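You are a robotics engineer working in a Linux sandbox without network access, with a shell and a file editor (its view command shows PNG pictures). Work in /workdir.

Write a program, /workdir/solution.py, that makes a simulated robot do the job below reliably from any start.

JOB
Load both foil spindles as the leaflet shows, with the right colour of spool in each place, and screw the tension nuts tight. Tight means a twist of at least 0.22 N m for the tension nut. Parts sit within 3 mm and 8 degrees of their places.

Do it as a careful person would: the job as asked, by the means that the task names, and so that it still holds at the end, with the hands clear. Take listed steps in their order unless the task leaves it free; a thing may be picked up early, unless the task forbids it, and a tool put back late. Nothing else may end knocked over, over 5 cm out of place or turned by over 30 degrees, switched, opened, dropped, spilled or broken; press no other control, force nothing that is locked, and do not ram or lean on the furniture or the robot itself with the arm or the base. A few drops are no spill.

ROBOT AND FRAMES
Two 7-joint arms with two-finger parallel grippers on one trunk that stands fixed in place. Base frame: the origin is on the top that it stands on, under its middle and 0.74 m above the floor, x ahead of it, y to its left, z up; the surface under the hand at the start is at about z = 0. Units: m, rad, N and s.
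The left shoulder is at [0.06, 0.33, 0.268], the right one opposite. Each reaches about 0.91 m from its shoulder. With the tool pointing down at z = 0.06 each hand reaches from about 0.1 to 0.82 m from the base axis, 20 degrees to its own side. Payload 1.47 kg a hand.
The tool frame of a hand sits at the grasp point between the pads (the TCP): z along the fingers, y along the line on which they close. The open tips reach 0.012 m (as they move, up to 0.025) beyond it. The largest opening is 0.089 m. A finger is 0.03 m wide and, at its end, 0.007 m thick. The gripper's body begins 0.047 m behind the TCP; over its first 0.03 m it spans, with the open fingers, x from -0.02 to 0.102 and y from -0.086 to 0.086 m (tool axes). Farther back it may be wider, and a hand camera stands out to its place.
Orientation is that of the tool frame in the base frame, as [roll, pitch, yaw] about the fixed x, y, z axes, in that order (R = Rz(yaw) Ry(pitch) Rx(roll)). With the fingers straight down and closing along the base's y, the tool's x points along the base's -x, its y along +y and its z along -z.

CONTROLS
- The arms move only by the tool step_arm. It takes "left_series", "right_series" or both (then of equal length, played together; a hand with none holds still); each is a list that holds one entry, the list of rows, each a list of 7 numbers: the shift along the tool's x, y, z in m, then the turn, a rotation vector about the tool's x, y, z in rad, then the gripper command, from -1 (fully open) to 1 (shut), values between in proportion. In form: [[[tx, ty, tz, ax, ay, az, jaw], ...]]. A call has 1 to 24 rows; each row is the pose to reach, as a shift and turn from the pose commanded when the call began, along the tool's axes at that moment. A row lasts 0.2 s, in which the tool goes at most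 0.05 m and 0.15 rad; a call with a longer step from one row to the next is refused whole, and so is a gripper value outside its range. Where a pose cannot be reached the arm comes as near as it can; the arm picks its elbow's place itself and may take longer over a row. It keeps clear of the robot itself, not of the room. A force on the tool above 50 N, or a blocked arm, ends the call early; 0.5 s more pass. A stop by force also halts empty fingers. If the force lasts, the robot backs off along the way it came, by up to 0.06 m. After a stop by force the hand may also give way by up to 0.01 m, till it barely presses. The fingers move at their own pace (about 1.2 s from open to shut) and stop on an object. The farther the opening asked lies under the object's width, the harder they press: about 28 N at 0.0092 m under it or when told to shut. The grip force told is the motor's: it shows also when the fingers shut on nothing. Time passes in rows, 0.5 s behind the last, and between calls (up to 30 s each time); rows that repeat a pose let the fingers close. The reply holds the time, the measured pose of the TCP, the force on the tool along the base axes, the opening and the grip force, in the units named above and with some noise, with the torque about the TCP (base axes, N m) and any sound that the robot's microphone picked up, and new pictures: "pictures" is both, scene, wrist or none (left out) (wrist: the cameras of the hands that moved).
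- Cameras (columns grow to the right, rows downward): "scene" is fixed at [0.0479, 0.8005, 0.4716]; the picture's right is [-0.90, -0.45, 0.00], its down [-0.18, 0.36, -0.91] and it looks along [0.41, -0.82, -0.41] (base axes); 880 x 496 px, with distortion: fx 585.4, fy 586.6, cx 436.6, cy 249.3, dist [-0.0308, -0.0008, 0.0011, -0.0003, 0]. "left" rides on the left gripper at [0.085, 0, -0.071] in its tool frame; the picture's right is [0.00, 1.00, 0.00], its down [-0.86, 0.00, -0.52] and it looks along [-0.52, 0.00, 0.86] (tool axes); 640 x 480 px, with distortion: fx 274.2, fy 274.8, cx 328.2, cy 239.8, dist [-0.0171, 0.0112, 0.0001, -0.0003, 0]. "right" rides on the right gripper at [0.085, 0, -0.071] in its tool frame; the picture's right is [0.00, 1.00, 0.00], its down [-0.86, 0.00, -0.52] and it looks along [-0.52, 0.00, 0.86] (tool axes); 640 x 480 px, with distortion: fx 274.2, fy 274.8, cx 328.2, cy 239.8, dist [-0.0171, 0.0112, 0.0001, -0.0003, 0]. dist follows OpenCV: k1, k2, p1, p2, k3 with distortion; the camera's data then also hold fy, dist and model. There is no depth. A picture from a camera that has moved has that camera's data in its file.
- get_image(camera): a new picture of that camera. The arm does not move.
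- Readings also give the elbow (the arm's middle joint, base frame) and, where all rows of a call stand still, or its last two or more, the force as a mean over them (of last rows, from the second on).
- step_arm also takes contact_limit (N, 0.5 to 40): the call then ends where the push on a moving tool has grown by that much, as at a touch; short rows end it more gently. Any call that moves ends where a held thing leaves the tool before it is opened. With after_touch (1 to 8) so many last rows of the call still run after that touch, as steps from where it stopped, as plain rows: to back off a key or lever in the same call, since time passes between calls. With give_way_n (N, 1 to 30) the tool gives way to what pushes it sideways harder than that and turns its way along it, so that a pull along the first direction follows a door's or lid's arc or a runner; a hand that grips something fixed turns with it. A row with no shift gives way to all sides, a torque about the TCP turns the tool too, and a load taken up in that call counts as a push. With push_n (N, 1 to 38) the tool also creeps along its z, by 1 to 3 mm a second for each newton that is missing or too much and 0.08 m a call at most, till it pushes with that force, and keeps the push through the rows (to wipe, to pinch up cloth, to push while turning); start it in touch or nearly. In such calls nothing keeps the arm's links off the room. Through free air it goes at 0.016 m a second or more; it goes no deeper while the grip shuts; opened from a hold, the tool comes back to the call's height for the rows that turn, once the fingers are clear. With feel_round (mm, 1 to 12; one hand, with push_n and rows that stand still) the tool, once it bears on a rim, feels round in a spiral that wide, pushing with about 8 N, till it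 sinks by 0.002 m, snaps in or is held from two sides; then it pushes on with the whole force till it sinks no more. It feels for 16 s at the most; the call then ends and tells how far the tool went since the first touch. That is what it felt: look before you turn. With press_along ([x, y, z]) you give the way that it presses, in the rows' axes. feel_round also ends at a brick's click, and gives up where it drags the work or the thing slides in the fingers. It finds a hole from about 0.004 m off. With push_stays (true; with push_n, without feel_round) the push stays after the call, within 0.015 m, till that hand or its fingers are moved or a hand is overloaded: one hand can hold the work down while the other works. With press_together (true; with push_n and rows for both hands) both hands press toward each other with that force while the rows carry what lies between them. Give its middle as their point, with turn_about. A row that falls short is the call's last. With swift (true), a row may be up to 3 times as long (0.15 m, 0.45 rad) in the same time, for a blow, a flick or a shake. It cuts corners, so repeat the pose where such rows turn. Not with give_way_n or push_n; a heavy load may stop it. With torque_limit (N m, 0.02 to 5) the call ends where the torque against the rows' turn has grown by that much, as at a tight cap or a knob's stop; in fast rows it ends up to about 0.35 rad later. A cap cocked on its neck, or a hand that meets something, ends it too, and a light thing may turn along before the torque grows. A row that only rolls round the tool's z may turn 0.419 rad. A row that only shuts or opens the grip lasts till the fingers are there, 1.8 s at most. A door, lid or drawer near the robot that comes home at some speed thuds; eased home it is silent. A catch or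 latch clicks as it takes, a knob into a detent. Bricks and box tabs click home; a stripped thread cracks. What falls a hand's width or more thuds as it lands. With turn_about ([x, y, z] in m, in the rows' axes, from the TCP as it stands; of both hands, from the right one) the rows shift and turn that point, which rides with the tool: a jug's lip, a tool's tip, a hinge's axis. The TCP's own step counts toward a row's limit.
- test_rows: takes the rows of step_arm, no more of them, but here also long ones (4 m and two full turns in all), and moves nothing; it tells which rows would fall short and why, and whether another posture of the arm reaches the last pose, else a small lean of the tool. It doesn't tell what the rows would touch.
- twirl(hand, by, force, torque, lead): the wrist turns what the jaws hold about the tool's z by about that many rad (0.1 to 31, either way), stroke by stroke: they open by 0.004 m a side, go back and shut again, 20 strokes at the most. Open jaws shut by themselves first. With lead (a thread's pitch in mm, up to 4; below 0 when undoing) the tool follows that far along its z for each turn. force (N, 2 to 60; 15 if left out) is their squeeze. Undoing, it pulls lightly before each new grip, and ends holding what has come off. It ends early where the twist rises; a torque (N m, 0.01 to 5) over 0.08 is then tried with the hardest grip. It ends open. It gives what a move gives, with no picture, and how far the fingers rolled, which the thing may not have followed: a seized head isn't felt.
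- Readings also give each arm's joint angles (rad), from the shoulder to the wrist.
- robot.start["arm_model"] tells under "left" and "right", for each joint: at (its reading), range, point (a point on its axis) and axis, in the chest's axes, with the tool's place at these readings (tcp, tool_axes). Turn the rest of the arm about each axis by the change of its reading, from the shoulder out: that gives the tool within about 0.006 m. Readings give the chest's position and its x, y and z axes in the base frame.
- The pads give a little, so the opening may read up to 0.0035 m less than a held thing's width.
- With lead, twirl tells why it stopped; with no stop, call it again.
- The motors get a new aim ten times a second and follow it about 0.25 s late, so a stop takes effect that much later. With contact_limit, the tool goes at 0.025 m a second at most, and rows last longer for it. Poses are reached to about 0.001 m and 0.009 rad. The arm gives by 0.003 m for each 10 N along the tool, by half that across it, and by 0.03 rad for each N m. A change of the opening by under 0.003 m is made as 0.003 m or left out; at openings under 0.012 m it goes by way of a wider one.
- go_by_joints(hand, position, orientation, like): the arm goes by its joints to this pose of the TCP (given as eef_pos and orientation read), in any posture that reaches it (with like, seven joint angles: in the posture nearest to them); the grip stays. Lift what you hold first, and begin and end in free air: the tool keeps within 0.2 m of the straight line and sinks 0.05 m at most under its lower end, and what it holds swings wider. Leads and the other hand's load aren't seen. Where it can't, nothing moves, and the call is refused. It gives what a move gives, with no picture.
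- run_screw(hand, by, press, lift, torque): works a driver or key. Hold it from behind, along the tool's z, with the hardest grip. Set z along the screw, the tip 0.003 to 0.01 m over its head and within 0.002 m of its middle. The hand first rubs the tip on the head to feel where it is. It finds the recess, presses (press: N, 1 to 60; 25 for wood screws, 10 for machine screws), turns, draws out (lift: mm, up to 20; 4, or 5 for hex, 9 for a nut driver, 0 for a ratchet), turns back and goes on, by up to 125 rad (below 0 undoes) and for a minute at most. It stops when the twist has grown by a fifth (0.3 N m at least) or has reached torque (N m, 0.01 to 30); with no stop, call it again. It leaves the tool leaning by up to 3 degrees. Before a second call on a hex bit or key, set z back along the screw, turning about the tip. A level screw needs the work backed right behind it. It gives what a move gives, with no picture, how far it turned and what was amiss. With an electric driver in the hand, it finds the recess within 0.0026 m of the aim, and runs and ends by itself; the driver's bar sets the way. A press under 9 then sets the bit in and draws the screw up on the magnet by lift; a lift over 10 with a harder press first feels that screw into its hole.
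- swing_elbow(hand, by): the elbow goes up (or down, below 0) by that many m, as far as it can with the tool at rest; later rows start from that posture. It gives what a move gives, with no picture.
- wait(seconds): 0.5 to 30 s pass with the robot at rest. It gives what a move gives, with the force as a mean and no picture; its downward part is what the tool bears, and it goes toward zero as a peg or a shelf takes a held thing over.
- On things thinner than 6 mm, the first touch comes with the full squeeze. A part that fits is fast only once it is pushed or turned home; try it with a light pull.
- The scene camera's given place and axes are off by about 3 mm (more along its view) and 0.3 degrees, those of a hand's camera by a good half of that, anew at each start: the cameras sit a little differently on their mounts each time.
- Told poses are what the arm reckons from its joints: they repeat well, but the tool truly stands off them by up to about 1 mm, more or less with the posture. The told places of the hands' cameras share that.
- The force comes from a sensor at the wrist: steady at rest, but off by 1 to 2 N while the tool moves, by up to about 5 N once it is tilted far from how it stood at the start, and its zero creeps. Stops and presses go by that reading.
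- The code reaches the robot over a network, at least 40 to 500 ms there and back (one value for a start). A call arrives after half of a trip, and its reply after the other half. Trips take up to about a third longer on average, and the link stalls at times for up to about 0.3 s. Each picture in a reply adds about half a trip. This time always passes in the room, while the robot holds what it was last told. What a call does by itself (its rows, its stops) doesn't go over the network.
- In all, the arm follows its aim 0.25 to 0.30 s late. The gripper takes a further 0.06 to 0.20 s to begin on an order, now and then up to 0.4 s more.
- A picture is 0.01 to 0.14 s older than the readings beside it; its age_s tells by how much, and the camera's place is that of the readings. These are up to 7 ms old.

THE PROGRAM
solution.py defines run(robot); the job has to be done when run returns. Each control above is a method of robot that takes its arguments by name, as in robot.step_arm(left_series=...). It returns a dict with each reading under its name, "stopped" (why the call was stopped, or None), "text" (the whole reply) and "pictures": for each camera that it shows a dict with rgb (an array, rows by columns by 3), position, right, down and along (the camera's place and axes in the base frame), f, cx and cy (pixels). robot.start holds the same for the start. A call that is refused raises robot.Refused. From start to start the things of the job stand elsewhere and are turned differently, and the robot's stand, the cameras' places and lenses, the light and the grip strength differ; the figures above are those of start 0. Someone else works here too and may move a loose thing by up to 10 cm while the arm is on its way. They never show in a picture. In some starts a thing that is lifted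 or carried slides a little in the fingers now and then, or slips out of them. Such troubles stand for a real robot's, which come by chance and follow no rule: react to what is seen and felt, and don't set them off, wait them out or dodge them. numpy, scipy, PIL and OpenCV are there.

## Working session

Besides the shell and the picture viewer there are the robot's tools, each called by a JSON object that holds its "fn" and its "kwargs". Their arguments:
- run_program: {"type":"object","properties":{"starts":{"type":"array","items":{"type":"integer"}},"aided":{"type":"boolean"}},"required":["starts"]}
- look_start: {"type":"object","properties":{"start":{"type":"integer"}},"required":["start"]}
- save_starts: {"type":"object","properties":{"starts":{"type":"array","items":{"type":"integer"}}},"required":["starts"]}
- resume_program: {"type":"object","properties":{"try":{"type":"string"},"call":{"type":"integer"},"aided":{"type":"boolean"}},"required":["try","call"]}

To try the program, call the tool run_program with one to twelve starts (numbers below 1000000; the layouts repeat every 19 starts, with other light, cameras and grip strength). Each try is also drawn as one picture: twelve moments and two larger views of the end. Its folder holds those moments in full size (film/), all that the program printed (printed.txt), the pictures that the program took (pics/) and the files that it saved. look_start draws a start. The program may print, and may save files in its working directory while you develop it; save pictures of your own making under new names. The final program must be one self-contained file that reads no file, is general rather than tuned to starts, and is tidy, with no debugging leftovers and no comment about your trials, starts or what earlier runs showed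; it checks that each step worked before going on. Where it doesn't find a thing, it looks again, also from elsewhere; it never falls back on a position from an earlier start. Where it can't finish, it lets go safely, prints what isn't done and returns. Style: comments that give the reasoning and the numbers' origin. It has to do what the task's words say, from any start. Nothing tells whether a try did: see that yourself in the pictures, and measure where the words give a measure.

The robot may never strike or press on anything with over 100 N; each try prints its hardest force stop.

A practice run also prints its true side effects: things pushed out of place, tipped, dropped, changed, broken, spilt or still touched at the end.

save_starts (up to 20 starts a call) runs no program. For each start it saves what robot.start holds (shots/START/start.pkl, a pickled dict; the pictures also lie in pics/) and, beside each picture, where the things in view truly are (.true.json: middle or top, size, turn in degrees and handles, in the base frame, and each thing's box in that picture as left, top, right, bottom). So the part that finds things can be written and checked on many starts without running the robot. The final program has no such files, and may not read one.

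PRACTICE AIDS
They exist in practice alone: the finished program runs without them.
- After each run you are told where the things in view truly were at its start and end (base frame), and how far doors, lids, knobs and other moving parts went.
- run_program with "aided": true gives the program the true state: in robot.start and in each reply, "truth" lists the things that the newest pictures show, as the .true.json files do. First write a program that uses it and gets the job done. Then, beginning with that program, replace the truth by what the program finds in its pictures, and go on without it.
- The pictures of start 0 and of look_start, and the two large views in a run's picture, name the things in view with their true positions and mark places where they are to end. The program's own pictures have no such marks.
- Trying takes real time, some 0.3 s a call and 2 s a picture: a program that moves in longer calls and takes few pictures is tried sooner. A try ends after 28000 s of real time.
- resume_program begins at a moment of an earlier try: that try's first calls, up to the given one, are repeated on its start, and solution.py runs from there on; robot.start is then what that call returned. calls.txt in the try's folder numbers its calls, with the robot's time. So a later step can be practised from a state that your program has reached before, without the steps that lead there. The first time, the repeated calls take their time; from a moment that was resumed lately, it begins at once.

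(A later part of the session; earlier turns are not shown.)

```bash
cd /workdir && cat src/30_view.py src/35_find.py
```

```text
# --------------------------------------------------------------------------------------
# Pictures: colours, edges, and fitting a known shape to them
# --------------------------------------------------------------------------------------

# Colours are judged against the table, which takes out each camera's cast and exposure.
# A tone is (brightness, red - green, green - blue) in log units; against true grey the
# beige table has this tint:
TABLE_TINT = np.float32([0.05, 0.13])
TABLE_OVER_FINGERS = np.float32([1.03, 0.04, 0.11])     # its tone less that of the grey fingers
TONES = np.float32([[1 / 3, 1 / 3, 1 / 3], [1, -1, 0], [0, 1, -1]])

# Ranges of hue (degrees), saturation and brightness. Shade and glare keep the hue.
ANY = (-999, 999)
COLOURS = {
    "table": ((45, 95), (0.085, 0.21), (-0.75, 0.4)),
    "red": ((-45, 25), (0.40, 9), ANY),
    "cork": ((30, 56), (0.30, 0.65), (-0.95, 0.15)),
    "brass": ((58, 100), (0.21, 0.50), (-0.45, 9)),
    "gold": ((62, 100), (0.45, 9), ANY),
    "green": ((115, 170), (0.25, 9), ANY),
    "teal": ((180, 235), (0.10, 0.72), (-9, 0.1)),
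    "blue": ((215, 290), (0.45, 9), ANY),
    "black": (ANY, (0, 0.16), (-9, -0.6)),
    "grey": (ANY, (0, 0.075), (-0.6, 0.05)),
    "white": (ANY, (0, 0.09), (0.05, 9)),
}


def pick_pixels(image, pixels, outside=0):
    """The image's values at a two-dimensional array of fractional pixel positions."""
    return cv2.remap(image, np.float32(pixels), None, cv2.INTER_LINEAR, borderValue=outside)


class View:
    """One picture from a hand's camera. `hiders` are solids that may stand in the way, and
    `table` is the tone that the table has for this camera."""

    def __init__(self, picture, camera=None, hiders=(), table=None):
        self.rgb, self.hiders, self.table = np.float32(picture["rgb"]), list(hiders), table
        axes = np.transpose([picture[key] for key in ("right", "down", "along")])
        self.camera = camera or Pose(np.array(picture["position"]), turn(turn_vector(axes)))
        self.focus = np.array([picture["f"], picture.get("fy", picture["f"])])
        self.middle = np.array([picture["cx"], picture["cy"]]) - 0.5    # told from a pixel's corner
        self.dist = np.array(picture.get("dist", np.zeros(5)), float)
        self.size = np.array(self.rgb.shape[1::-1])
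        self.masks, self.fields = {}, {}

    def project(self, points):
        q = self.camera.into(points)
        x, y = np.moveaxis(np.clip(q[..., :2] / np.maximum(q[..., 2:], 1e-6), -2, 2), -1, 0)
        k1, k2, p1, p2, k3 = self.dist
        r2 = x * x + y * y
        gain = 1 + r2 * (k1 + r2 * (k2 + r2 * k3)) * (r2 < 3) + 2 * (p1 * y + p2 * x)
        return np.stack([x * gain + p2 * r2, y * gain + p1 * r2], -1) * self.focus + self.middle

    def on_plane(self, pixels, z):
        """Where the lines of sight through these pixels meet the height z."""
        flat = cv2.undistortPoints(((pixels - self.middle) / self.focus).reshape(-1, 1, 2),
                                   np.eye(3), self.dist)[:, 0]
        rays = np.c_[flat, np.ones(len(flat))] @ self.camera.R.T
        return self.camera.p + rays * (z - self.camera.p[2]) / np.minimum(rays[:, 2:], -1e-3)

    def shows(self, points, hiders=()):
        """Which of the points are in the picture and not behind anything known."""
        seen = (np.abs(self.project(points) - self.size / 2) < self.size / 2 - 3).all(-1)
        for solid in [*self.hiders, *hiders]:
            seen[seen] = ~solid.hides(self.camera.p, points[seen])
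        return seen

    @cached_property
    def tones(self):
        return cv2.transform(np.log(cv2.GaussianBlur(self.rgb, (0, 0), 0.8) + 4), TONES)

    def common_tone(self, guess, within):
        """The middle tone of the pixels that come near to a guess, if there are many."""
        samples = self.tones[:-60:6, ::6].reshape(-1, 3)
        near = samples[norm((samples - guess) * [0.05, 1, 1]) < within]
        return np.median(near, 0) if len(near) > 200 else guess

    @cached_property
    def colour(self):
        """Hue, saturation and brightness of each pixel."""
        tone = self.tones - np.float32(self.common_tone(self.table, 0.04) - np.r_[0, TABLE_TINT])
        saturation, hue = cv2.cartToPolar(tone[..., 1], tone[..., 2], angleInDegrees=True)
        return np.dstack([(hue + 50) % 360 - 50, saturation, tone[..., 0]])

    def mask(self, *colours):
        if colours not in self.masks:
            found = [cv2.inRange(self.colour, *np.transpose(COLOURS[name])) for name in colours]
            self.masks[colours] = np.float32(np.any(found, 0))
        return self.masks[colours]

    def share(self, points, *colours, hiders=()):
        """The share of those of the points in sight that have one of these colours."""
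        points = points[self.shows(points, hiders)]
        return float(pick_pixels(self.mask(*colours), self.project(points)[None]).mean()) if len(points) else 0.0

    def edge_field(self, blur):
        """Per pixel, the direction of the edge through it as (cos, sin) of twice its
        normal's angle, so that the contrast's sign doesn't matter. The length is near 1
        on the crest of any edge that stands out of the grain, however faint."""
        if blur not in self.fields and blur:
            self.fields[blur] = cv2.GaussianBlur(self.edge_field(0), (0, 0), blur) * (1 + blur ** 2) ** 0.5
        elif blur not in self.fields:
            # Adding 60 grey levels keeps the logarithm from blowing up the grain in the dark.
            tone = cv2.transform(np.log(cv2.GaussianBlur(self.rgb, (0, 0), 0.6) + 60), TONES)
            gx, gy = cv2.Scharr(tone, -1, 1, 0), cv2.Scharr(tone, -1, 0, 1)
            xx, xy, yy = (cv2.transform(a * b, np.ones((1, 3))) for a, b in ((gx, gx), (gx, gy), (gy, gy)))
            # Left out are grain, soft shadows (under 1.2 % a pixel; Scharr's gain is 32)
            # and the halos that a camera's sharpening draws beside strong edges.
            floor = 4 * float(np.median((xx + yy)[:280:4, ::4])) + (0.012 * 32) ** 2
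            crest = sum(share * cv2.dilate(xx + yy, np.ones((n, n))) for n, share in ((3, 0.9), (7, 0.1)))
            self.fields[blur] = np.dstack([xx - yy, 2 * xy]) / (crest[..., None] + floor)
        return self.fields[blur]

    def trace(self, shape, pose, hiders):
        """A shape's edge samples in sight: the points, their normals in the picture and
        their lengths in pixels, and which share of the shape's edges that is."""
        edges = shape.edges(pose.into(self.camera.p))
        points, stretch = pose.out(edges[:, :3]), edges[:, 3:] @ pose.R.T
        seen = self.shows(points, hiders)
        points, stretch = points[seen], stretch[seen]
        along = self.project(points + stretch / 2) - self.project(points - stretch / 2)
        return points, unit(along[:, ::-1] * [1, -1]), norm(along), seen.mean()


@dataclass
class Match:
    pose: Pose
    score: float = 0.0      # mean agreement of the edges in sight: 0 by chance, 1 at best
    seen: float = 0.0       # the share of the edges that is in sight
    length: float = 0.0     # and their length in pixels

    @property
    def evidence(self):
        """Pixels of edge that agree, beyond the 0.2 that a search finds anywhere."""
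        return (self.score - 0.2) * self.length


def freedom(shifts=(), turns=()):
    """The ways in which a pose may be off, each as long as it may be off."""
    return np.array([[*v, 0, 0, 0] for v in shifts] + [[0, 0, 0, *v] for v in turns])


def on_table(shift, yaw=0.0):
    return freedom(shift * np.eye(3)[:2], [yaw * UP] if yaw else [])


def fit(view, shape, pose, ways, hiders=(), pull=0.03):
    """Move a shape along the given ways until its edges lie best on the picture's: first
    over a grid that covers all of them, then over ever finer ones. `pull` is the score
    that going a whole way costs; it holds what the picture can't tell."""
    def grid(*halves):
        return np.stack(np.meshgrid(*[np.arange(-k, k + 1) for k in halves]), -1).reshape(-1, len(ways))

    guess, off = pose, np.zeros(len(ways))
    for stage in ((None,), (1.0, 0.5), (0.3, 0.1)):
        points, normals, lengths, seen = view.trace(shape, pose, hiders)
        if len(points) < 20:
            return Match(guess)
        pixels = view.project(points)
        motion = ways[:, None, :3] + np.cross(ways[:, None, 3:], points - pose.p)
        flow = (view.project(points + 0.01 * motion) - pixels) / 0.01
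        across = np.einsum("wni,ni->wn", flow, normals)
        weights = np.c_[normals[:, 0] ** 2 - normals[:, 1] ** 2, 2 * normals.prod(1)]
        weights = np.float32(weights * lengths[:, None] / lengths.sum()).ravel()
        # Combine the ways so that each moves the edges on its own, by `reach` pixels.
        reach, combined = np.linalg.eigh(across @ across.T / len(points))
        reach, step = np.sqrt(reach + 1), np.zeros(len(ways))
        for pitch in stage:
            if pitch is None:
                pitch = max(1.0, 2 * (reach.prod() / 1500) ** (1 / len(ways)))
                trials, blur = grid(*np.ceil(reach / pitch)), round(pitch)
            else:
                trials, blur = grid(*[2 if len(ways) < 5 else 1] * len(ways)), 0
            trials = step + (pitch * trials / reach) @ combined.T
            moved = pixels + (trials @ flow.reshape(len(ways), -1)).reshape(len(trials), -1, 2)
            scores = pick_pixels(view.edge_field(blur), moved).reshape(len(trials), -1) @ weights
            best = np.argmax(scores - pull * norm(off + trials) ** 2)
            step = trials[best]
        off = off + step
        pose = Pose(guess.p + off @ ways[:, :3], turn(off @ ways[:, 3:]) @ guess.R)
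    return Match(pose, float(scores[best]), seen, lengths.sum())


# --------------------------------------------------------------------------------------
# Finding things in a picture
# --------------------------------------------------------------------------------------

SIGHT = 0.62        # beyond this distance the smallest part is under 11 pixels wide
FOUND = 0.38        # true fits score 0.43 and more, fits to clutter under 0.38


class Table:
    """The table top, as the rectangle round all that has been seen of it."""

    def __init__(self):
        self.cells = lattice(-1, 1, -1, 1, 0.008)
        self.bare, self.seen = np.zeros((2, *self.cells.shape[:2]), int)    # counts of pictures
        self.box = Box(flat_pose(0, 0, 0), np.array([0.05, 0.05, 9]))

    def add(self, view):
        cells = self.cells.reshape(-1, 3)
        seen = view.shows(cells) & (unit(cells - view.camera.p)[:, 2] < -0.35)
        seen = seen.reshape(self.seen.shape)
        bare = np.uint8(seen & (pick_pixels(view.mask("table"), view.project(self.cells)) > 0.9))
        # Specks, and the thin fringe where a wall takes on the table's colour, don't count.
        self.bare += cv2.morphologyEx(bare, cv2.MORPH_OPEN, np.ones((5, 5)))
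        self.seen += seen
        count, labels, stats, _ = cv2.connectedComponentsWithStats(np.uint8(self.bare > 0.4 * self.seen))
        if count < 2:
            return
        top = labels == 1 + stats[1:, cv2.CC_STAT_AREA].argmax()
        rim = self.cells[top & (cv2.dilate(np.uint8(self.seen * ~top > 0), None) > 0)]

        def extent(points, yaw):
            return np.sort(flat_pose(0, 0, yaw).into(points)[:, :2], 0)[[4, -5]]

        def on_sides(yaw):
            local = flat_pose(0, 0, yaw).into(rim)[:, None, :2]
            return np.exp(-((local - extent(rim, yaw)) / 0.01) ** 2).sum()

        yaw = max(np.radians(np.arange(-45, 45, 0.5)), key=on_sides) if len(rim) > 20 else 0.0
        low, high = extent(self.cells[top], yaw)
        middle = flat_pose(0, 0, yaw) @ flat_pose(*(low + high) / 2, 0)
        self.box = Box(middle, np.r_[(high - low) / 2, 9])

    def places(self, pitch, beyond=0.0, z=0.0):
        """A grid of points over the table."""
        x, y, _ = self.box.half + beyond
        return self.box.pose.out(lattice(-x, x, -y, y, pitch, z))

    def walls(self, feet):
        """Each edge of the table is taken for a wall, except the one that the robot stands
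        at: there the elbows may go 0.45 m behind the mast. The shoulders have room to turn."""
        feet = self.box.pose.into(feet)[:, :2]
        sides = np.array([np.minimum(-self.box.half[:2], feet.min(0) - 0.16),
                          np.maximum(self.box.half[:2], feet.max(0) + 0.16)])
        mast = self.box.pose.into(np.zeros(3))[:2]
        end, axis = np.unravel_index(np.abs(sides - mast).argmin(), (2, 2))
        sides[end, axis] = mast[axis] + (0.45 if end else -0.45)
        return Walls(self.box.pose @ flat_pose(*sides.mean(0), 0), np.r_[np.ptp(sides, axis=0) / 2, 9])


def locate(view, shape, hiders=()):
    """Find the stand or the leaflet. Each has a teal rectangle, whose long side is level:
    every teal blob of about its size is tried for it, both ways round. The shape's
    coloured patches must all show, which also tells its front from its back."""
    count, labels, stats, _ = cv2.connectedComponentsWithStats(
        cv2.morphologyEx(np.uint8(view.mask("teal")), cv2.MORPH_OPEN, None))
    matches = [Match(None)]
    for label in 1 + np.flatnonzero(stats[1:, cv2.CC_STAT_AREA] > 300):
        blob = view.on_plane(np.argwhere(labels == label)[::3, ::-1], shape.TEAL_MIDDLE[2])
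        (x, y), (long, short), angle = cv2.minAreaRect(np.float32(blob[:, :2]))
        if not 0.8 < max(long, short) / shape.TEAL_LENGTH < 1.6:
            continue
        for yaw in np.radians(angle + 90 * (short > long) + np.array([0, 180])):
            pose = flat_pose(x, y, yaw) @ flat_pose(*-shape.TEAL_MIDDLE[:2], 0)
            match = fit(view, shape, pose, on_table(0.02, 0.08), hiders)
            shares = [view.share(match.pose.out(patch.reshape(-1, 3)), *colours, hiders=hiders)
                      for patch, colours in shape.PATCHES]
            if match.score > FOUND and min(shares) > 0.1:
                matches.append(match)
    return max(matches, key=lambda match: match.evidence)


def fit_part(view, kind, pose, ways, hiders=(), pull=0.03):
    """Fit a part, and lower its score where too little of it has the right colour."""
    match = fit(view, kind, pose, ways, hiders, pull)
    skin = kind.skin[kind.in_sight(match.pose.into(view.camera.p), kind.skin)]
    match.score *= min(1.0, view.share(match.pose.out(skin), *kind.colours, hiders=hiders) / 0.4)
    return match


def colour_spots(view, kind, table, hiders):
    """Places on the table where a part-sized patch has this kind's colour."""
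    pitch, colours, height = 0.004, kind.colours, 0.7 * kind.height
    if kind is SILVER:      # its side mirrors the table; only its top and brown core stand out
        colours, height = (*colours, "cork"), kind.height
    cells = table.places(pitch, z=height)
    mask = pick_pixels(view.mask(*colours), view.project(cells))
    size = kind.radius / pitch
    spots = cv2.GaussianBlur(mask, (0, 0), 0.7 * size) - cv2.GaussianBlur(mask, (0, 0), 1.6 * size)
    peaks = cells[(spots > 0.13) & (spots == cv2.dilate(spots, np.ones((int(size) * 2 + 1,) * 2)))]
    return peaks[view.shows(peaks, hiders) & (table.box.distance(peaks) < -0.005)
                 & (norm(peaks - view.camera.p) < SIGHT)]


def find_parts(view, kind, table, hiders, ground, tumbled):
    """The parts of a kind that a picture shows. Parts stand on either end, unless they have
    `tumbled`: then each side is tried too, every 30 degrees round. `ground` gives the
    height of what lies under a place."""
    found = []
    for spot in colour_spots(view, kind, table, hiders):
        spot, matches = view.on_plane(view.project(spot), ground(spot) + spot[2])[0], []
        for tilt in kind.rests():
            lying = not upright(tilt)
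            place = np.r_[spot[:2], ground(spot) + kind.depth(tilt)]
            for heading in HEADINGS[:12 if kind.two_way else 24:2] if lying else [0]:
                if tumbled or not lying:
                    matches.append(fit_part(view, kind, Pose(place, attitude(heading, tilt)),
                                            on_table(0.012, 0.3 * lying), hiders))
        best = max(matches, key=lambda match: match.evidence)
        if best.score > FOUND and best.seen > 0.75:
            found.append(Part(kind, best.pose, best.evidence))
    return found


class Room:
    """What is known about the table and the things on it."""

    def __init__(self):
        self.table = Table()
        self.fixtures = {Stand: Match(None), Leaflet: Match(None)}
        self.loose = []
        self.stacks = ([], [])      # the parts that sit rightly on each spindle
        self.tumbled = set()        # kinds of which one may have fallen over
        self.unread = []            # pictures not yet searched for parts

    @property
    def stand(self):
        return self.fixtures[Stand].pose

    @property
    def furnished(self):
        return all(match.pose for match in self.fixtures.values())

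    def foot(self, spindle):
        return self.stand.out(Stand.FEET[spindle])

    def spindle_at(self, point):
        return next((i for i in (0, 1) if norm((point - self.foot(i))[:2]) < 0.012), None)

    def ground(self, point):
        return Stand.TOP * (np.abs(self.stand.into(point)[:2]) < Stand.HALF).all()

    def spindles(self, but=None):
        """Solids for the spindles and what they carry."""
        return [solid for i in (0, 1) if i != but and self.stand for solid in (
            Rod(self.foot(i), self.foot(i) + Stand.TIP * UP, Stand.SHAFT),
            *(part.solid for part in self.stacks[i]))]

    def leaflet(self):
        return [Leaflet.solid(pose) for pose in [self.fixtures[Leaflet].pose] if pose]

    def obstacles(self, work=None):
        """All solids, except those at the point where the hand is to work."""
        spindle = None if work is None else self.spindle_at(work)
        plate = [Box(self.stand, (*Stand.HALF, Stand.TOP))] if self.stand and spindle is None else []
        return [*plate, *self.leaflet(), *self.spindles(but=spindle),
                *(part.solid for part in self.loose if work is None or norm(part.pose.p - work) > 0.01)]

    def measure_stand(self, view):
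        """Fit the plate near its known place. Tells whether the picture shows it there."""
        hiders = [*self.leaflet(), *self.spindles(), *(part.solid for part in self.loose)]
        match = fit(view, Stand, self.stand, on_table(0.008, 0.03), hiders)
        if match.score > FOUND and match.seen > 0.25:
            self.set_stand(match)
        return match.score > FOUND

    def set_stand(self, match):
        for part in [*self.stacks[0], *self.stacks[1]]:
            part.pose = match.pose @ self.stand.inverse() @ part.pose
        self.fixtures[Stand] = match

    def survey(self, view):
        """Learn about the table, the stand and the leaflet from a picture. A fixture takes
        the place that the best picture gave, unless it now plainly stands elsewhere."""
        self.table.add(view)
        for shape, known in self.fixtures.items():
            match = locate(view, shape)
            if match.evidence > known.evidence or (
                    match.evidence > 0.5 * known.evidence and norm(match.pose.p - known.pose.p) > 0.01):
                self.set_stand(match) if shape is Stand else self.fixtures.update({shape: match})

    def watch(self, view):
        """Bring the loose parts up to date. This waits until the leaflet is known, since
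        the parts drawn on it look much like the real ones."""
        self.unread.append(view)
        while self.furnished and self.unread:
            view, hiders = self.unread.pop(0), self.leaflet() + self.spindles()
            self.loose = [part for part in self.loose if not self.gone(view, part, hiders)]
            seen = [part for kind in KINDS for part in
                    find_parts(view, kind, self.table, hiders, self.ground, kind in self.tumbled)]
            # Two parts can't be in one place: the better evidence wins, the newer a bit sooner.
            for part in seen:
                rivals = [other for other in self.loose if norm((other.pose.p - part.pose.p)[:2])
                          < 0.7 * (other.kind.radius + part.kind.radius)]
                if all(part.evidence > other.evidence * (1 if other in seen else 0.75) for other in rivals):
                    self.loose = [other for other in self.loose if other not in rivals] + [part]

    @staticmethod
    def gone(view, part, hiders):
        skin = part.pose.out(part.kind.skin)
        return view.shows(skin, hiders).mean() > 0.7 and view.share(skin, "table", hiders=hiders) > 0.8
```

```bash
cd /workdir && cat src/40_arm.py; cat build.sh; cat dev/rec.py; cat dev/sub.py
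```

```text
# --------------------------------------------------------------------------------------
# The arm: kinematics, shape, and finding a free way
# --------------------------------------------------------------------------------------

MAX_OPENING = 0.089
PAD_HALF = 0.015          # half of a finger's width
JOINT_SPARE = 0.08        # near a joint's end the controller swings the elbow far out
TRAVEL_GAP = 0.024        # the hand's least clearance on a way by joints

# The robot's own camera mast (foot, bracket, pole, head), measured in pictures.
MAST = (Rod((0, 0, 0), (0, 0, 0.085), 0.052),
        Box(flat_pose(-0.02, 0, 0, 0.103), (0.096, 0.036, 0.023)),
        Rod((0, 0, 0.1), (-0.165, 0, 0.72), 0.022),
        Box(flat_pose(-0.16, 0, 0, 0.79), (0.08, 0.09, 0.09)))

# Balls that cover the links: (link, x, y, z, radius), from the shoulder with all joints
# at zero. They are generous, since the joint housings bulge sideways.
LINK_BALLS = np.array([
    (1, 0, 0, 0.10, 0.10), (1, 0, 0, 0.19, 0.065), (2, 0.052, 0, 0.293, 0.115),
    (3, -0.02, 0, 0.36, 0.095), (3, -0.025, 0, 0.43, 0.055), (4, -0.025, 0, 0.48, 0.05),
    (4, -0.025, -0.03, 0.52, 0.05), (4, -0.025, -0.065, 0.57, 0.045),
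    (4, -0.025, -0.06, 0.635, 0.052), (5, -0.03, 0, 0.635, 0.052),
    (5, -0.101, 0, 0.625, 0.05), (5, -0.101, 0, 0.665, 0.045), (5, -0.101, 0, 0.70, 0.043)])


def fingertip(opening):
    """How far the tips reach past the TCP. The fingers swing on 55 mm links, which gives
    the stated 12 mm when open and 25 mm at most."""
    out = 0.0355 - (MAX_OPENING - opening) / 2
    return np.sqrt(0.055 ** 2 - out ** 2) - 0.030


def hand_balls(opening):
    """Balls (x, y, z, radius) in the tool frame that trace the hand at this opening.
    Sizes in mm, from the data sheet and from side views of the hand."""
    half, tip = opening / 2 / MM, fingertip(opening) / MM
    balls = []
    for side in (-1, 1):
        for x in (-12, 0, 12):
            balls += [(x, side * (half + 3.5), tip - back, 4) for back in (3.5, 10)]
        for x in (-9, 9):
            balls += [(x, side * (half + 7), tip - back, 8.5) for back in (20, 32, 44)]
        balls += [(0, side * (half + 22), tip - 52, 12), (0, side * (48 + 0.6 * half), tip - 70, 14)]
        balls += [(-46, side * 9, z, 14) for z in (-90, -108)]            # plug box
        balls += [(x, side * 6, z, 9.5)                                   # camera
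                  for x, z in ((83, -80), (94, -74), (88, -88), (99, -82))]
    for z, r in ((-67, 26), (-90, 31), (-115, 35), (-140, 39)):           # body
        balls += [(0, y * (56 - r), z, r) for y in (-1, 0, 1)]
    balls += [(x, y, -51, 6) for x in (-18, 22) for y in (-25, 0, 25)]    # its lower edges
    balls += [(0, y, -163, 15) for y in (-42, 42)]                        # wrist socket
    balls += [(40 + 10 * i, 0, -118.5 + 6.3 * i, 7) for i in range(5)]    # camera's stalk
    return np.array(balls) * MM


class Chain:
    """Kinematics of one arm, for whole arrays of postures at once."""

    def __init__(self, model, chest):
        self.limits = np.array(model["range"]).T + [[JOINT_SPARE], [-JOINT_SPARE]]
        self.points = chest.out(model["point"])
        self.axes = unit(model["axis"]) @ chest.R.T
        self.tool = Pose(chest.out(model["tcp"]),
                         turn(turn_vector(chest.R @ np.transpose(model["tool_axes"]))))
        # Restate the model with all joints at zero, where every axis lies along y or z.
        R, t = self.links(-np.array(model["at"]))
        self.points = np.einsum("ijk,ik->ij", R, self.points) + t
        self.axes = np.round(np.einsum("ijk,ik->ij", R, self.axes))
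        self.tool = Pose(R[6] @ self.tool.p + t[6], R[6] @ self.tool.R)
        self.shoulder = self.points[0]
        foot = self.shoulder * [1, 1, 0]     # the column, and the plugs behind its foot:
        self.column = (Rod(foot, self.shoulder, 0.066),
                       Box(flat_pose(foot[0] - 0.08, foot[1], 0), (0.04, 0.03, 0.055)))

    def links(self, q):
        """Rotation and shift of each of the seven links."""
        R, t, turns, shifts = np.eye(3), np.zeros(3), [], []
        for i, (point, axis) in enumerate(zip(self.points, self.axes)):
            pivot = R @ point + t
            R = R @ turns_about(axis, q[..., i])
            t = pivot - R @ point
            turns.append(R)
            shifts.append(t)
        return np.stack(turns, -3), np.stack(shifts, -2)

    def pose(self, q):
        R, t = self.links(q)
        return Pose(R[..., 6, :, :] @ self.tool.p + t[..., 6, :], R[..., 6, :, :] @ self.tool.R)

    def balls(self, q, hand):
        """Centres and radii of the link balls followed by the given tool-frame balls."""
        R, t = self.links(q)
        link = LINK_BALLS[:, 0].astype(int)
        arm = np.einsum("nbij,bj->nbi", R[:, link], LINK_BALLS[:, 1:4] + self.shoulder)
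        tool = self.tool.out(hand[:, :3]) @ R[:, 6].transpose(0, 2, 1) + t[:, 6, None]
        return np.concatenate([arm + t[:, link], tool], 1), np.r_[LINK_BALLS[:, 4], hand[:, 3]]

    def hiders(self, q):
        """Rods for what the upper arm, the forearm and the hand hide from a camera."""
        R, t = self.links(q)
        joints = [R[i] @ self.points[i] + t[i] for i in (0, 3, 5)] + [self.pose(q).p]
        return [Rod(a, b, 0.06) for a, b in zip(joints, joints[1:])]

    def within_limits(self, q):
        return ((q > self.limits[0]) & (q < self.limits[1])).all(-1)

    def postures(self, pose):
        """All postures that reach a pose, in closed form. The last joint's angle is the
        free choice: it fixes the wrist point, whose distance from the shoulder fixes the
        elbow's angle, and the rest follows with two branches each at wrist and shoulder."""
        def bearing(v):
            return np.arctan2(v[..., 0], v[..., 2])

        upper, fore = self.points[3] - self.shoulder, self.points[4] - self.points[3]
        q7 = np.arange(*self.limits[:, 6], 0.06)
        R6 = pose.R @ self.tool.R.T @ turns_about(self.axes[6], -q7)
        home = self.shoulder - pose.p + R6 @ (self.tool.p - self.points[4])
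        home6 = np.einsum("nji,nj->ni", R6, home)
        sign, found = self.axes[0, 2], []
        with np.errstate(invalid="ignore"):
            bend = (norm(home) ** 2 - upper @ upper - fore @ fore) / (2 * norm(upper) * norm(fore))
            q4 = np.arccos(bend) + bearing(upper) - bearing(fore)
            home4 = -turns_about(self.axes[3], -q4) @ upper - fore
            roll = np.arcsin(-sign * home6[:, 1] / home4[:, 0])
            for q5 in (roll, np.pi - roll):
                home5 = np.einsum("nij,nj->ni", turns_about(self.axes[4], -q5), home4)
                q6 = bearing(home5) - bearing(home6)
                R3 = (R6 @ turns_about(self.axes[5], -q6) @ turns_about(self.axes[4], -q5)
                      @ turns_about(self.axes[3], -q4))
                for s in (1, -1):
                    q1 = sign * np.arctan2(s * R3[:, 1, 2], s * R3[:, 0, 2])
                    q3 = sign * np.arctan2(s * R3[:, 2, 1], -s * R3[:, 2, 0])
                    found.append(np.c_[q1, s * np.arccos(R3[:, 2, 2]), q3, q4, q5, q6, q7])
            q = wrap(np.concatenate(found))
            return q[self.within_limits(q)]

    def follow(self, q, p, R):
        """Postures after a short straight move to the poses (p, R). The controller moves
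        the joints as little as it can, so least-norm steps predict it. Also tells where
        that works without a joint's end or a near-singular swing."""
        start = q
        for _ in range(3):
            L, t = self.links(q)
            tcp = L[:, 6] @ self.tool.p + t[:, 6]
            axes = np.einsum("nijk,ik->nij", L, self.axes)
            pivots = np.einsum("nijk,ik->nij", L, self.points) + t
            J = np.concatenate([np.cross(axes, tcp[:, None] - pivots), axes], 2)
            miss = np.c_[p - tcp, turn_vector(R @ (L[:, 6] @ self.tool.R).transpose(0, 2, 1))]
            gram = J.transpose(0, 2, 1) @ J + 1e-5 * np.eye(6)
            q = q + (J @ np.linalg.solve(gram, miss[..., None]))[..., 0]
        return q, (norm(miss) < 2 * MM) & self.within_limits(q) & (np.abs(q - start).max(1) < 0.3)

    def awkwardness(self, q):
        """A cost that favours a raised elbow and joints far from their ends."""
        R, t = self.links(q)
        elbow = R[:, 2] @ self.points[3] + t[:, 2]
        spare = np.minimum(q - self.limits[0], self.limits[1] - q)
        return (8 * np.maximum(0.5 - elbow[:, 2], 0) + 0.5 * q[:, 2] ** 2 + 0.1 * q[:, 4] ** 2
                + 3 * np.maximum(0.3 - spare, 0).sum(1))


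@dataclass
class Space:
    """The room that one arm has."""
    chain: Chain
    hand: np.ndarray        # balls in the tool frame
    solids: list            # of the room
    trunk: list             # the robot's own fixed solids
    other_arm: tuple        # centres and radii of its balls
    floor: float            # how high the tool should stay on its way

    def gaps(self, q):
        """The gap round each ball in each posture. The links get 15 mm less than they
        have, since their place is only predicted; the table counts only for what lies
        behind the fingers, whose height is always set on purpose."""
        centres, radii = self.chain.balls(q, self.hand)
        links = len(LINK_BALLS)
        gap = np.min([solid.distance(centres) for solid in self.solids], 0)
        behind = np.r_[np.ones(links, bool), self.hand[:, 2] < -0.03]
        gap[:, behind] = np.minimum(gap[:, behind], centres[:, behind, 2])
        # The controller refuses to come near the robot itself, so only half of such a gap counts.
        far, far_radii = self.other_arm
        squared = norm(centres)[..., None] ** 2 + norm(far) ** 2 - 2 * centres @ far.T
        robot = [(np.sqrt(np.abs(squared)) - far_radii).min(-1), *(solid.distance(centres) for solid in self.trunk)]
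        gap = np.minimum(gap, (np.min(robot, 0) + radii) / 2)
        # The arm's own shoulder is a capsule along the second joint's axis.
        outer, axis = centres[:, 6:], turns_about(self.chain.axes[0], q[:, :1]) @ self.chain.axes[1]
        offset = outer - self.chain.shoulder
        offset -= np.clip((offset * axis).sum(-1, keepdims=True), -0.05, 0.05) * axis
        own = [norm(offset) - 0.075, *(solid.distance(outer) for solid in self.chain.column)]
        gap[:, 6:] = np.minimum(gap[:, 6:], np.min(own, 0))
        tool = centres[:, links:]
        for i in (0, 1, 4, 5):
            gap[:, links:] = np.minimum(gap[:, links:], norm(tool - centres[:, i, None]) - radii[i])
        gap[:, :links] -= 0.015
        return gap - radii

    def clearance(self, q):
        return self.gaps(q).min(1)

    def sweep(self, q, paths):
        """Follow a tool path (poses to go straight through) from each posture, in 20 mm
        steps. Gives the least clearance on each, or -1 where the arm can't follow."""
        corners = np.array([[pose.p for pose in path] for path in paths]).swapaxes(0, 1)
        R, least = np.array([path[0].R for path in paths]), np.inf
        steps = [np.linspace(a, b, int(norm(b - a).max() / 0.02) + 2)[1:] for a, b in zip(corners, corners[1:])]
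        for p in np.concatenate([corners[:1], *steps]):
            q, fine = self.chain.follow(q, p, R)
            least = np.where(fine, np.minimum(least, self.clearance(q)), -1)
        return least

    def roll_room(self, q, sense, sink=0.0):
        """How far the tool can roll about its z from each posture, once lowered by `sink`.
        The whole arm takes part in a roll, and the camera swings round with it."""
        tool, room, free = self.chain.pose(q), np.zeros(len(q)), np.ones(len(q), bool)
        for angle in np.arange(0, 6, 0.2):
            q, fine = self.chain.follow(q, tool.p - sink * UP, tool.R @ turn(sense * angle * UP))
            free &= (fine & (self.clearance(q) > 5 * MM)) | (angle == 0)
            room[free] = angle
        return room

    def options(self, paths, now, need, enough):
        """Ways to run one of these tool paths, as (cost, index of the path, posture at its
        start), best first. Clearance must be `need`, and is rewarded up to `enough`."""
        index, postures, costs = [], [], []
        for i, path in enumerate(paths):
            q = self.chain.postures(path[0])
            cost = self.chain.awkwardness(q) + 0.25 * np.abs(q - now).max(1)
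            for _ in range(4):      # the best few postures that really differ
                if len(q) == 0 or cost.min() > 5:
                    break
                best = q[cost.argmin()]
                index.append(i)
                postures.append(best)
                costs.append(cost.min())
                other = np.abs(q - best).max(1) > 0.6
                q, cost = q[other], cost[other]
        if not index:
            return []
        least = self.sweep(np.array(postures), [paths[i] for i in index])
        costs = np.array(costs) + 3 * np.maximum(enough - least, 0) / (enough - need)
        return [(costs[k], index[k], postures[k]) for k in np.argsort(costs) if least[k] >= need]

    def route(self, start, goal, rng):
        """Postures to pass through from start to goal: straight in joint space where that
        is free, else by two random trees that grow toward each other (RRT-connect)."""
        ends = np.array([start, goal])
        end_gaps = np.minimum(self.gaps(ends) - 2 * MM, TRAVEL_GAP / 2)
        floor = min(self.chain.pose(ends).p[:, 2].min() - 0.01, self.floor)

        def allowed(q):
            # An end may lie closer to something than TRAVEL_GAP; the demand rises from there.
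            away = np.abs(q[:, None] - ends).max(2, keepdims=True)
            demand = np.minimum((end_gaps + 0.05 * away).min(1), TRAVEL_GAP)
            demand[:, :len(LINK_BALLS)] = np.minimum(end_gaps.min(0), 0)[:len(LINK_BALLS)]
            return (self.chain.pose(q).p[:, 2] > floor) & (self.gaps(q) >= demand).all(1)

        def free(a, b):
            q = np.linspace(a, b, int(np.abs(b - a).max() / 0.04) + 5)
            return allowed(q[4::8]).all() and allowed(q).all()

        def trace(tree, k):
            return [] if k is None else trace(tree, tree[k][1]) + [tree[k][0]]

        def grow(tree, aim):
            """Add a branch from the nearest node toward the aim; tells how far it got."""
            k = int(np.argmin([norm((node - aim) * [2, 2, 1.5, 1.5, 1, 1, 0.5]) for node, _ in tree]))
            for share in (1, 0.5, 0.2):
                end = tree[k][0] + share * (aim - tree[k][0])
                if free(tree[k][0], end):
                    tree.append((end, k))
                    return share
            return 0

        def tighten(way):
            """Drop each corner, or else draw it toward its neighbours as far as it goes."""
            for _ in range(2):
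                for k in range(len(way) - 2, 0, -1):
                    before, corner, after = way[k - 1:k + 2]
                    if free(before, after):
                        del way[k]
                        continue
                    along = np.clip((corner - before) @ unit(after - before) / norm(after - before), 0, 1)
                    slack = before + along * (after - before) - corner
                    way[k] = next((q for q in corner + np.outer((0.7, 0.4, 0.2), slack)
                                   if free(before, q) and free(q, after)), corner)
            return way[1:]

        if free(start, goal):
            return [goal]
        trees = [[(start, None)], [(goal, None)]]
        for boldness in np.minimum(np.arange(0.15, 3, 0.15), 1):
            # Draw near the direct way, ever wider, with a bias that lifts the hand.
            aims = start + np.clip(rng.uniform(-0.1, 1.1, (100, 1)), 0, 1) * (goal - start)
            aims += boldness * rng.normal([0, -0.4, 0, -0.3, 0, 0, 0], [0.2, 0.4, 0.4, 0.8, 0.7, 0.7, 0.7], aims.shape)
            aims = np.clip(aims, *self.chain.limits)
            for aim, (tree, facing) in product(aims[allowed(aims)][:20], (trees, trees[::-1])):
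                if grow(tree, aim) and grow(facing, tree[-1][0]) == 1:
                    return tighten(trace(trees[0], -1) + trace(trees[1], -1)[-2::-1])
        return None

    def legs(self, a, b, longest):
        """Split a straight way in joint space until each piece keeps well inside what
        go_by_joints allows (0.2 m off the straight line, 0.05 m under the lower end)."""
        p = self.chain.pose(np.linspace(a, b, 11)).p
        bulge = norm(p - np.linspace(p[0], p[-1], 11)).max()
        if bulge < 0.12 and p[:, 2].min() > p[[0, -1], 2].min() - 0.03 and np.abs(b - a).max() < longest:
            return [b]
        return self.legs(a, (a + b) / 2, longest) + self.legs((a + b) / 2, b, longest)


#!/bin/bash
# build.sh [limit]: with a limit (sim seconds) the practice recorder is appended
cd /workdir; cat src/*.py > solution.py
if [ -n "$1" ]; then echo "_LIMIT=$1" >> solution.py; cat dev/rec.py >> solution.py; fi
python3 -c "exec(open('/workdir/solution.py').read())" && wc -l solution.py

import pickle as _pickle, builtins as _builtins
class _Rec:
    """Practice only: records every call and reply."""
    def __init__(s,robot):
        s._r=robot; s.start=robot.start; s.Refused=robot.Refused; s._f=open('log.pkl','wb'); s._n=-1; s._put('start',{},robot.start)
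    def _put(s,name,kw,r):
        r=dict(r); s._n+=1; s._t=r.get('time_s',0)
        if r.get('pictures'): r['pictures']={c:{**{k:v for k,v in p.items() if k!='rgb'},'sum':int(p['rgb'].astype('int64').sum())} for c,p in r['pictures'].items()}
        _pickle.dump((name,kw,r),s._f); s._f.flush()
    def __getattr__(s,name):
        def f(**kw):
            if s._t>_LIMIT: raise _Enough()
            try: r=getattr(s._r,name)(**kw)
            except s.Refused as e: s._put(name,kw,{'refused':str(e)}); raise
            s._put(name,kw,r); return r
        return f
class _Enough(BaseException): pass
_run=run
def run(robot):
    global print
    rec=_Rec(robot)
    def print(*a): _builtins.print(f"[{rec._n}]",*a)
    try: _run(rec)
    except _Enough: print('cut off')
def sub(f,a,b):
    f='/workdir/'+f if not f.startswith('/') else f
    s=open(f).read(); assert s.count(a)==1,(f,a,s.count(a)); open(f,'w').write(s.replace(a,b))
G,T,V,F,A,C,H,J=['src/%s.py'%n for n in '10_geometry 20_things 30_view 35_find 40_arm 50_control 55_holds 60_job'.split()]
def between(f,a,b,new):
    f='/workdir/'+f; s=open(f).read(); assert s.count(a)==1,(a,s.count(a)); i=s.index(a); j=s.index(b,i+1) if b else len(s); open(f,'w').write(s[:i]+new+s[j:])
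```

View /workdir/start0/pics/000_scene.png

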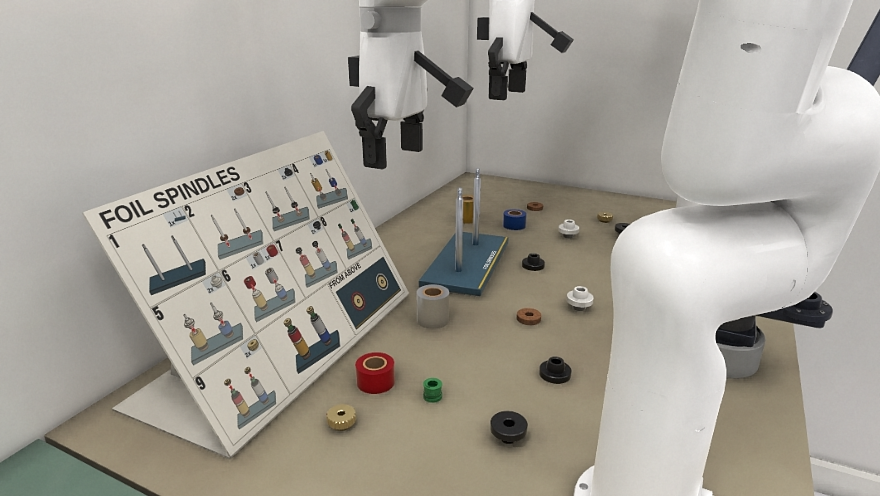

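```bash
cd /workdir && ls runs/015* | head -30; for d in runs/015*/*/; do echo "== $d"; cut -c1-150 $d/printed.txt | head -24; done 2>/dev/null | head -120
```

```text
runs/015_start76:
calls.txt
film
film.png
log.pkl
pics
printed.txt
solution.py

runs/015_start77:
calls.txt
film
film.png
log.pkl
pics
printed.txt
solution.py

runs/015_start78:
calls.txt
film
film.png
log.pkl
pics
printed.txt
solution.py

runs/015_start85:
calls.txt
film
== runs/015_start76/film/
== runs/015_start76/pics/
== runs/015_start77/film/
== runs/015_start77/pics/
== runs/015_start78/film/
== runs/015_start78/pics/
== runs/015_start85/film/
== runs/015_start85/pics/
== runs/015_start86/film/
== runs/015_start86/pics/
== runs/015_start93/film/
== runs/015_start93/pics/
```

```bash
cd /workdir && cat dev/dry.py dev/dryall.sh dev/replay.py dev/show.py; cat dev/fits.py
```

```text
"""Kinematic dry run of the planner on the stored rooms (no pictures)."""
import os; os.environ['OMP_NUM_THREADS']=os.environ['OPENBLAS_NUM_THREADS']='1'
import lib,pickle,time,sys
from vis import *
from data import *
lib.TRIES=4
ROOMS=pickle.load(open('rooms.pkl','rb'))
lib.fit_part=lambda view,kind,pose,*a,**k: Match(pose,0.6,1,100)
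class Sim(FakeRobot):
    def setup(s,job): s.job=job; s.state=dict(s.start); s.state['pictures']={}; s.t=0; s.turned=0; s.calls=0
    def out(s,arm,q,stopped=None):
        p=arm.chain.pose(q); h=arm.side; s.calls+=1
        s.state.update({h+'_joint angles':q,h+'_eef_pos':p.p,h+'_orientation':Rotation.from_matrix(p.R).as_euler('xyz'),'stopped':stopped}); return dict(s.state)
    def go_by_joints(s,hand,position,orientation,like):
        arm=s.job.arms[hand=='right']; s.t+=1.5+np.abs(arm.joints-like).max()*0.7; return s.out(arm,np.array(like))
    def wait(s,seconds): s.t+=seconds; return dict(s.state)
    def step_arm(s,left_series=None,right_series=None,torque_limit=None,**kw):
        arm=s.job.arms[left_series is None]; q=arm.joints[None]; s.t+=0.9; last=0
        for row in (left_series or right_series)[0]:
            T=arm.aim@Pose(np.array(row[:3]),turn(row[3:6])); s.t+=0.2
            for _ in range(2): q,ok=arm.chain.follow(q,T.p[None],T.R[None])
            w=(1-row[6])/2*MAX_OPENING
            if w<1e-6: w=2*s.job.kind.radius
            s.state[arm.side+'_gripper_width']=w
            if torque_limit:
                s.turned+=row[5]-last; last=row[5]
                if s.turned>38.5: return s.out(arm,q[0],'the torque grew')
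        return s.out(arm,q[0])
class Dry(Job):
    def look(s,arm): return None
    def search(s,*a,**k): pass
    def find_tip(s,v,sp): return s.room.foot(sp)
    def survey_from(s,arm): pass
    def load(s,seat):
        s.kind=seat.kind; s.robot.turned=0; return super().load(seat)
    def pick(s,a):
        s.keep=list(s.room.loose); s.note('^',a); super().pick(a)
    def thread(s,a,seat): s.note('v',a); super().thread(a,seat)
    def seated(s,arm,seat):
        s.room.stacks[seat.spindle].append(Part(seat.kind,Pose(s.room.foot(seat.spindle)+seat.height*UP,attitude(0,seat.tilt)))); return True
    def approach_nut(s,*a):
        a=super().approach_nut(*a); s.note('N',a); return a
    def note(s,t,a):
        lean=np.degrees(np.arcsin((a.place@a.held.pose.inverse()).R[2,0]))
        s.line+=(f" {a.arm.side[0]}{lean:.0f}/{a.cost:.1f} " if a.cost>1.5 or abs(lean-33)>1 else a.arm.side[0]) if t=='^' else f" N{a.cost:.1f}" if t=='N' else ''
def make(n):
    d=ROOMS[n]; sim=Sim(log(d['run'])[0][2]); job=Dry(sim); sim.setup(job); room=job.room; job.line=''; job.keep=None
    room.table.box=Box(Pose(*d['table'][:2]),d['table'][2])
    room.fixtures={k:Match(Pose(*f)) for k,f in zip((Stand,Leaflet),d['fix'])}
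    room.loose=[Part(KINDS[k],Pose(p,R),e) for k,p,R,e in d['parts']]
    for p in true_parts(n%19):
        if all(norm(p.pose.p-o.pose.p)>0.02 for o in room.loose):
            if p.kind is GOLD: p.kind=SILVER
            room.loose.append(p)
    def watch(v):
        if job.keep: room.loose=job.keep; job.keep=None
    room.watch=watch; room.measure_stand=lambda v:True
    return sim,job
if __name__=='__main__':
  for n in map(int,sys.argv[1:]):
    sim,job=make(n); t=time.time(); print('==',n,n%19); job.run(); print(job.line,'| cpu %.0f sim %.0f calls %d'%(time.time()-t,sim.t,sim.calls),flush=True)
cd /workdir/dev; (python3 dry.py 20 21 22 23 24 25 26 27 28 30 > /tmp/d1 2>&1 & python3 dry.py 29 31 32 33 34 35 36 37 38 > /tmp/d2 2>&1; wait); cat /tmp/d1 /tmp/d2 | grep -v '^turned\|^  ' | uniq -c | cut -c6-260
"""Runs a try's own solution.py again on its logged replies."""
import os; os.environ['OMP_NUM_THREADS']=os.environ['OPENBLAS_NUM_THREADS']='1'
from data import *
import types,sys
np.set_printoptions(precision=4,suppress=True,linewidth=170)
class End(BaseException): pass
class Replay:
    class Refused(Exception): pass
    def __init__(s,run,until=1e9): s.L=log(run); s.idx=index(run); s.n=0; s.until=until; s.start=s.get(0)
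    def get(s,n):
        r=dict(s.L[n][2])
        if r.get('pictures'): r['pictures']={c:{**p,'rgb':cv2.imread(s.idx[p['sum']])[...,::-1].copy()} for c,p in r['pictures'].items() if p['sum'] in s.idx}
        return r
    def __getattr__(s,name):
        def f(**kw):
            s.n+=1
            if s.n>=min(len(s.L),s.until): raise End()
            n,k,r=s.L[s.n]
            if n!=name or set(k)!=set(kw) or 'like' in k and np.abs(np.subtract(k['like'],kw['like'])).max()>0.01: print('DIVERGED at',s.n); raise End()
            if 'refused' in r: raise s.Refused(r['refused'])
            return s.get(s.n)
        return f
def rundir(t): return glob.glob('/workdir/runs/'+t.replace('/','_start'))[0]
def load(t,until=1e9):
    run=rundir(t); m=types.ModuleType('sol'); sys.modules['sol']=m
    exec(compile(open(run+'/solution.py').read().split('_LIMIT=')[0],run+'/solution.py','exec'),m.__dict__)
    return m,Replay(run,until)
def play(job):
    try: job.run()
    except End: pass
    return job
"""show.py RUN first last: one line per call."""
from vis import *
from data import *
import sys
def brief(rep):
    return ' | '.join(l for l in rep['text'].split('\n') if not l.startswith(('left_','right_','chest','time_s','truth','picture')) and 'camera' not in l and 'joints allow' not in l).split('; the commanded')[0].replace('the force on the tool changed by as much as was asked','contact').replace('; the commanded pose is now the measured one','')
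def side_of(kw): return kw.get('hand') or ('left' if 'left_series' in kw else 'right')
def line(i,name,kw,rep):
    s=side_of(kw)
    if 'refused' in rep: return f"{i} {name} {s[0]} REFUSED {rep['refused'][:200]}"
    T=toolpose(rep,s); opt=''.join(k[0].upper() for k in kw if k in('contact_limit','feel_round','torque_limit','pictures'))
    dq=' dq%.2f'%np.abs(np.array(rep[s+'_joint angles'])-kw['like']).max() if 'like' in kw else ''
    return f"{i} {rep['time_s']:.0f}s {name[:2]}{opt} {s[0]} {(T.p*1e3).round(1).tolist()} w{rep[s+'_gripper_width']*1e3:.1f} F{np.round(rep[s+'_contact_force'],1).tolist()}{dq} {brief(rep)[:220]}".replace(', ',' ')
if __name__=='__main__':
    L=log(glob.glob('/workdir/runs/'+sys.argv[1].replace('/','_start'))[0])
    for i in range(max(1,int(sys.argv[2])),min(len(L),int(sys.argv[3])+1)): print(line(i,*L[i]))
from vis import *
import pickle
SH={k.name:k for k in KINDS}; SH.update(Stand=Stand,Stud=Stud)
def solid(s): return Rod(*s[1:]) if s[0]=='Rod' else Box(Pose(*s[1]),s[2])
def mkview(r): return View({**r['pic'],'rgb':cv2.imread(r['pic']['file'])[...,::-1]},Pose(*r['cam']),[solid(s) for s in r['vh']],table_tone(r['pic']['file'].split('/pics')[0],r['pic']['file'].split('_')[-1][:-4]))
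def fits(pat='*',k=0): return [r for f in sorted(glob.glob('/tmp/fits/'+pat+'.pkl')) for r in pickle.load(open(f,'rb'))[k]]
def crop(r,size=200,margin=1.6,pose=None,text=None,**k):
    d=(r['pose'][0]-r['guess'][0])*1e3
    return around(mkview(r),[(SH[r['shape']],pose or Pose(*r['pose']),None,[solid(s) for s in r['hiders']])],text or '%s:%d %.2f %s'%(r['t'][4:],r['n'],r['score'],' '.join('%.0f'%x for x in d)),size=size,margin=margin,**k)
```

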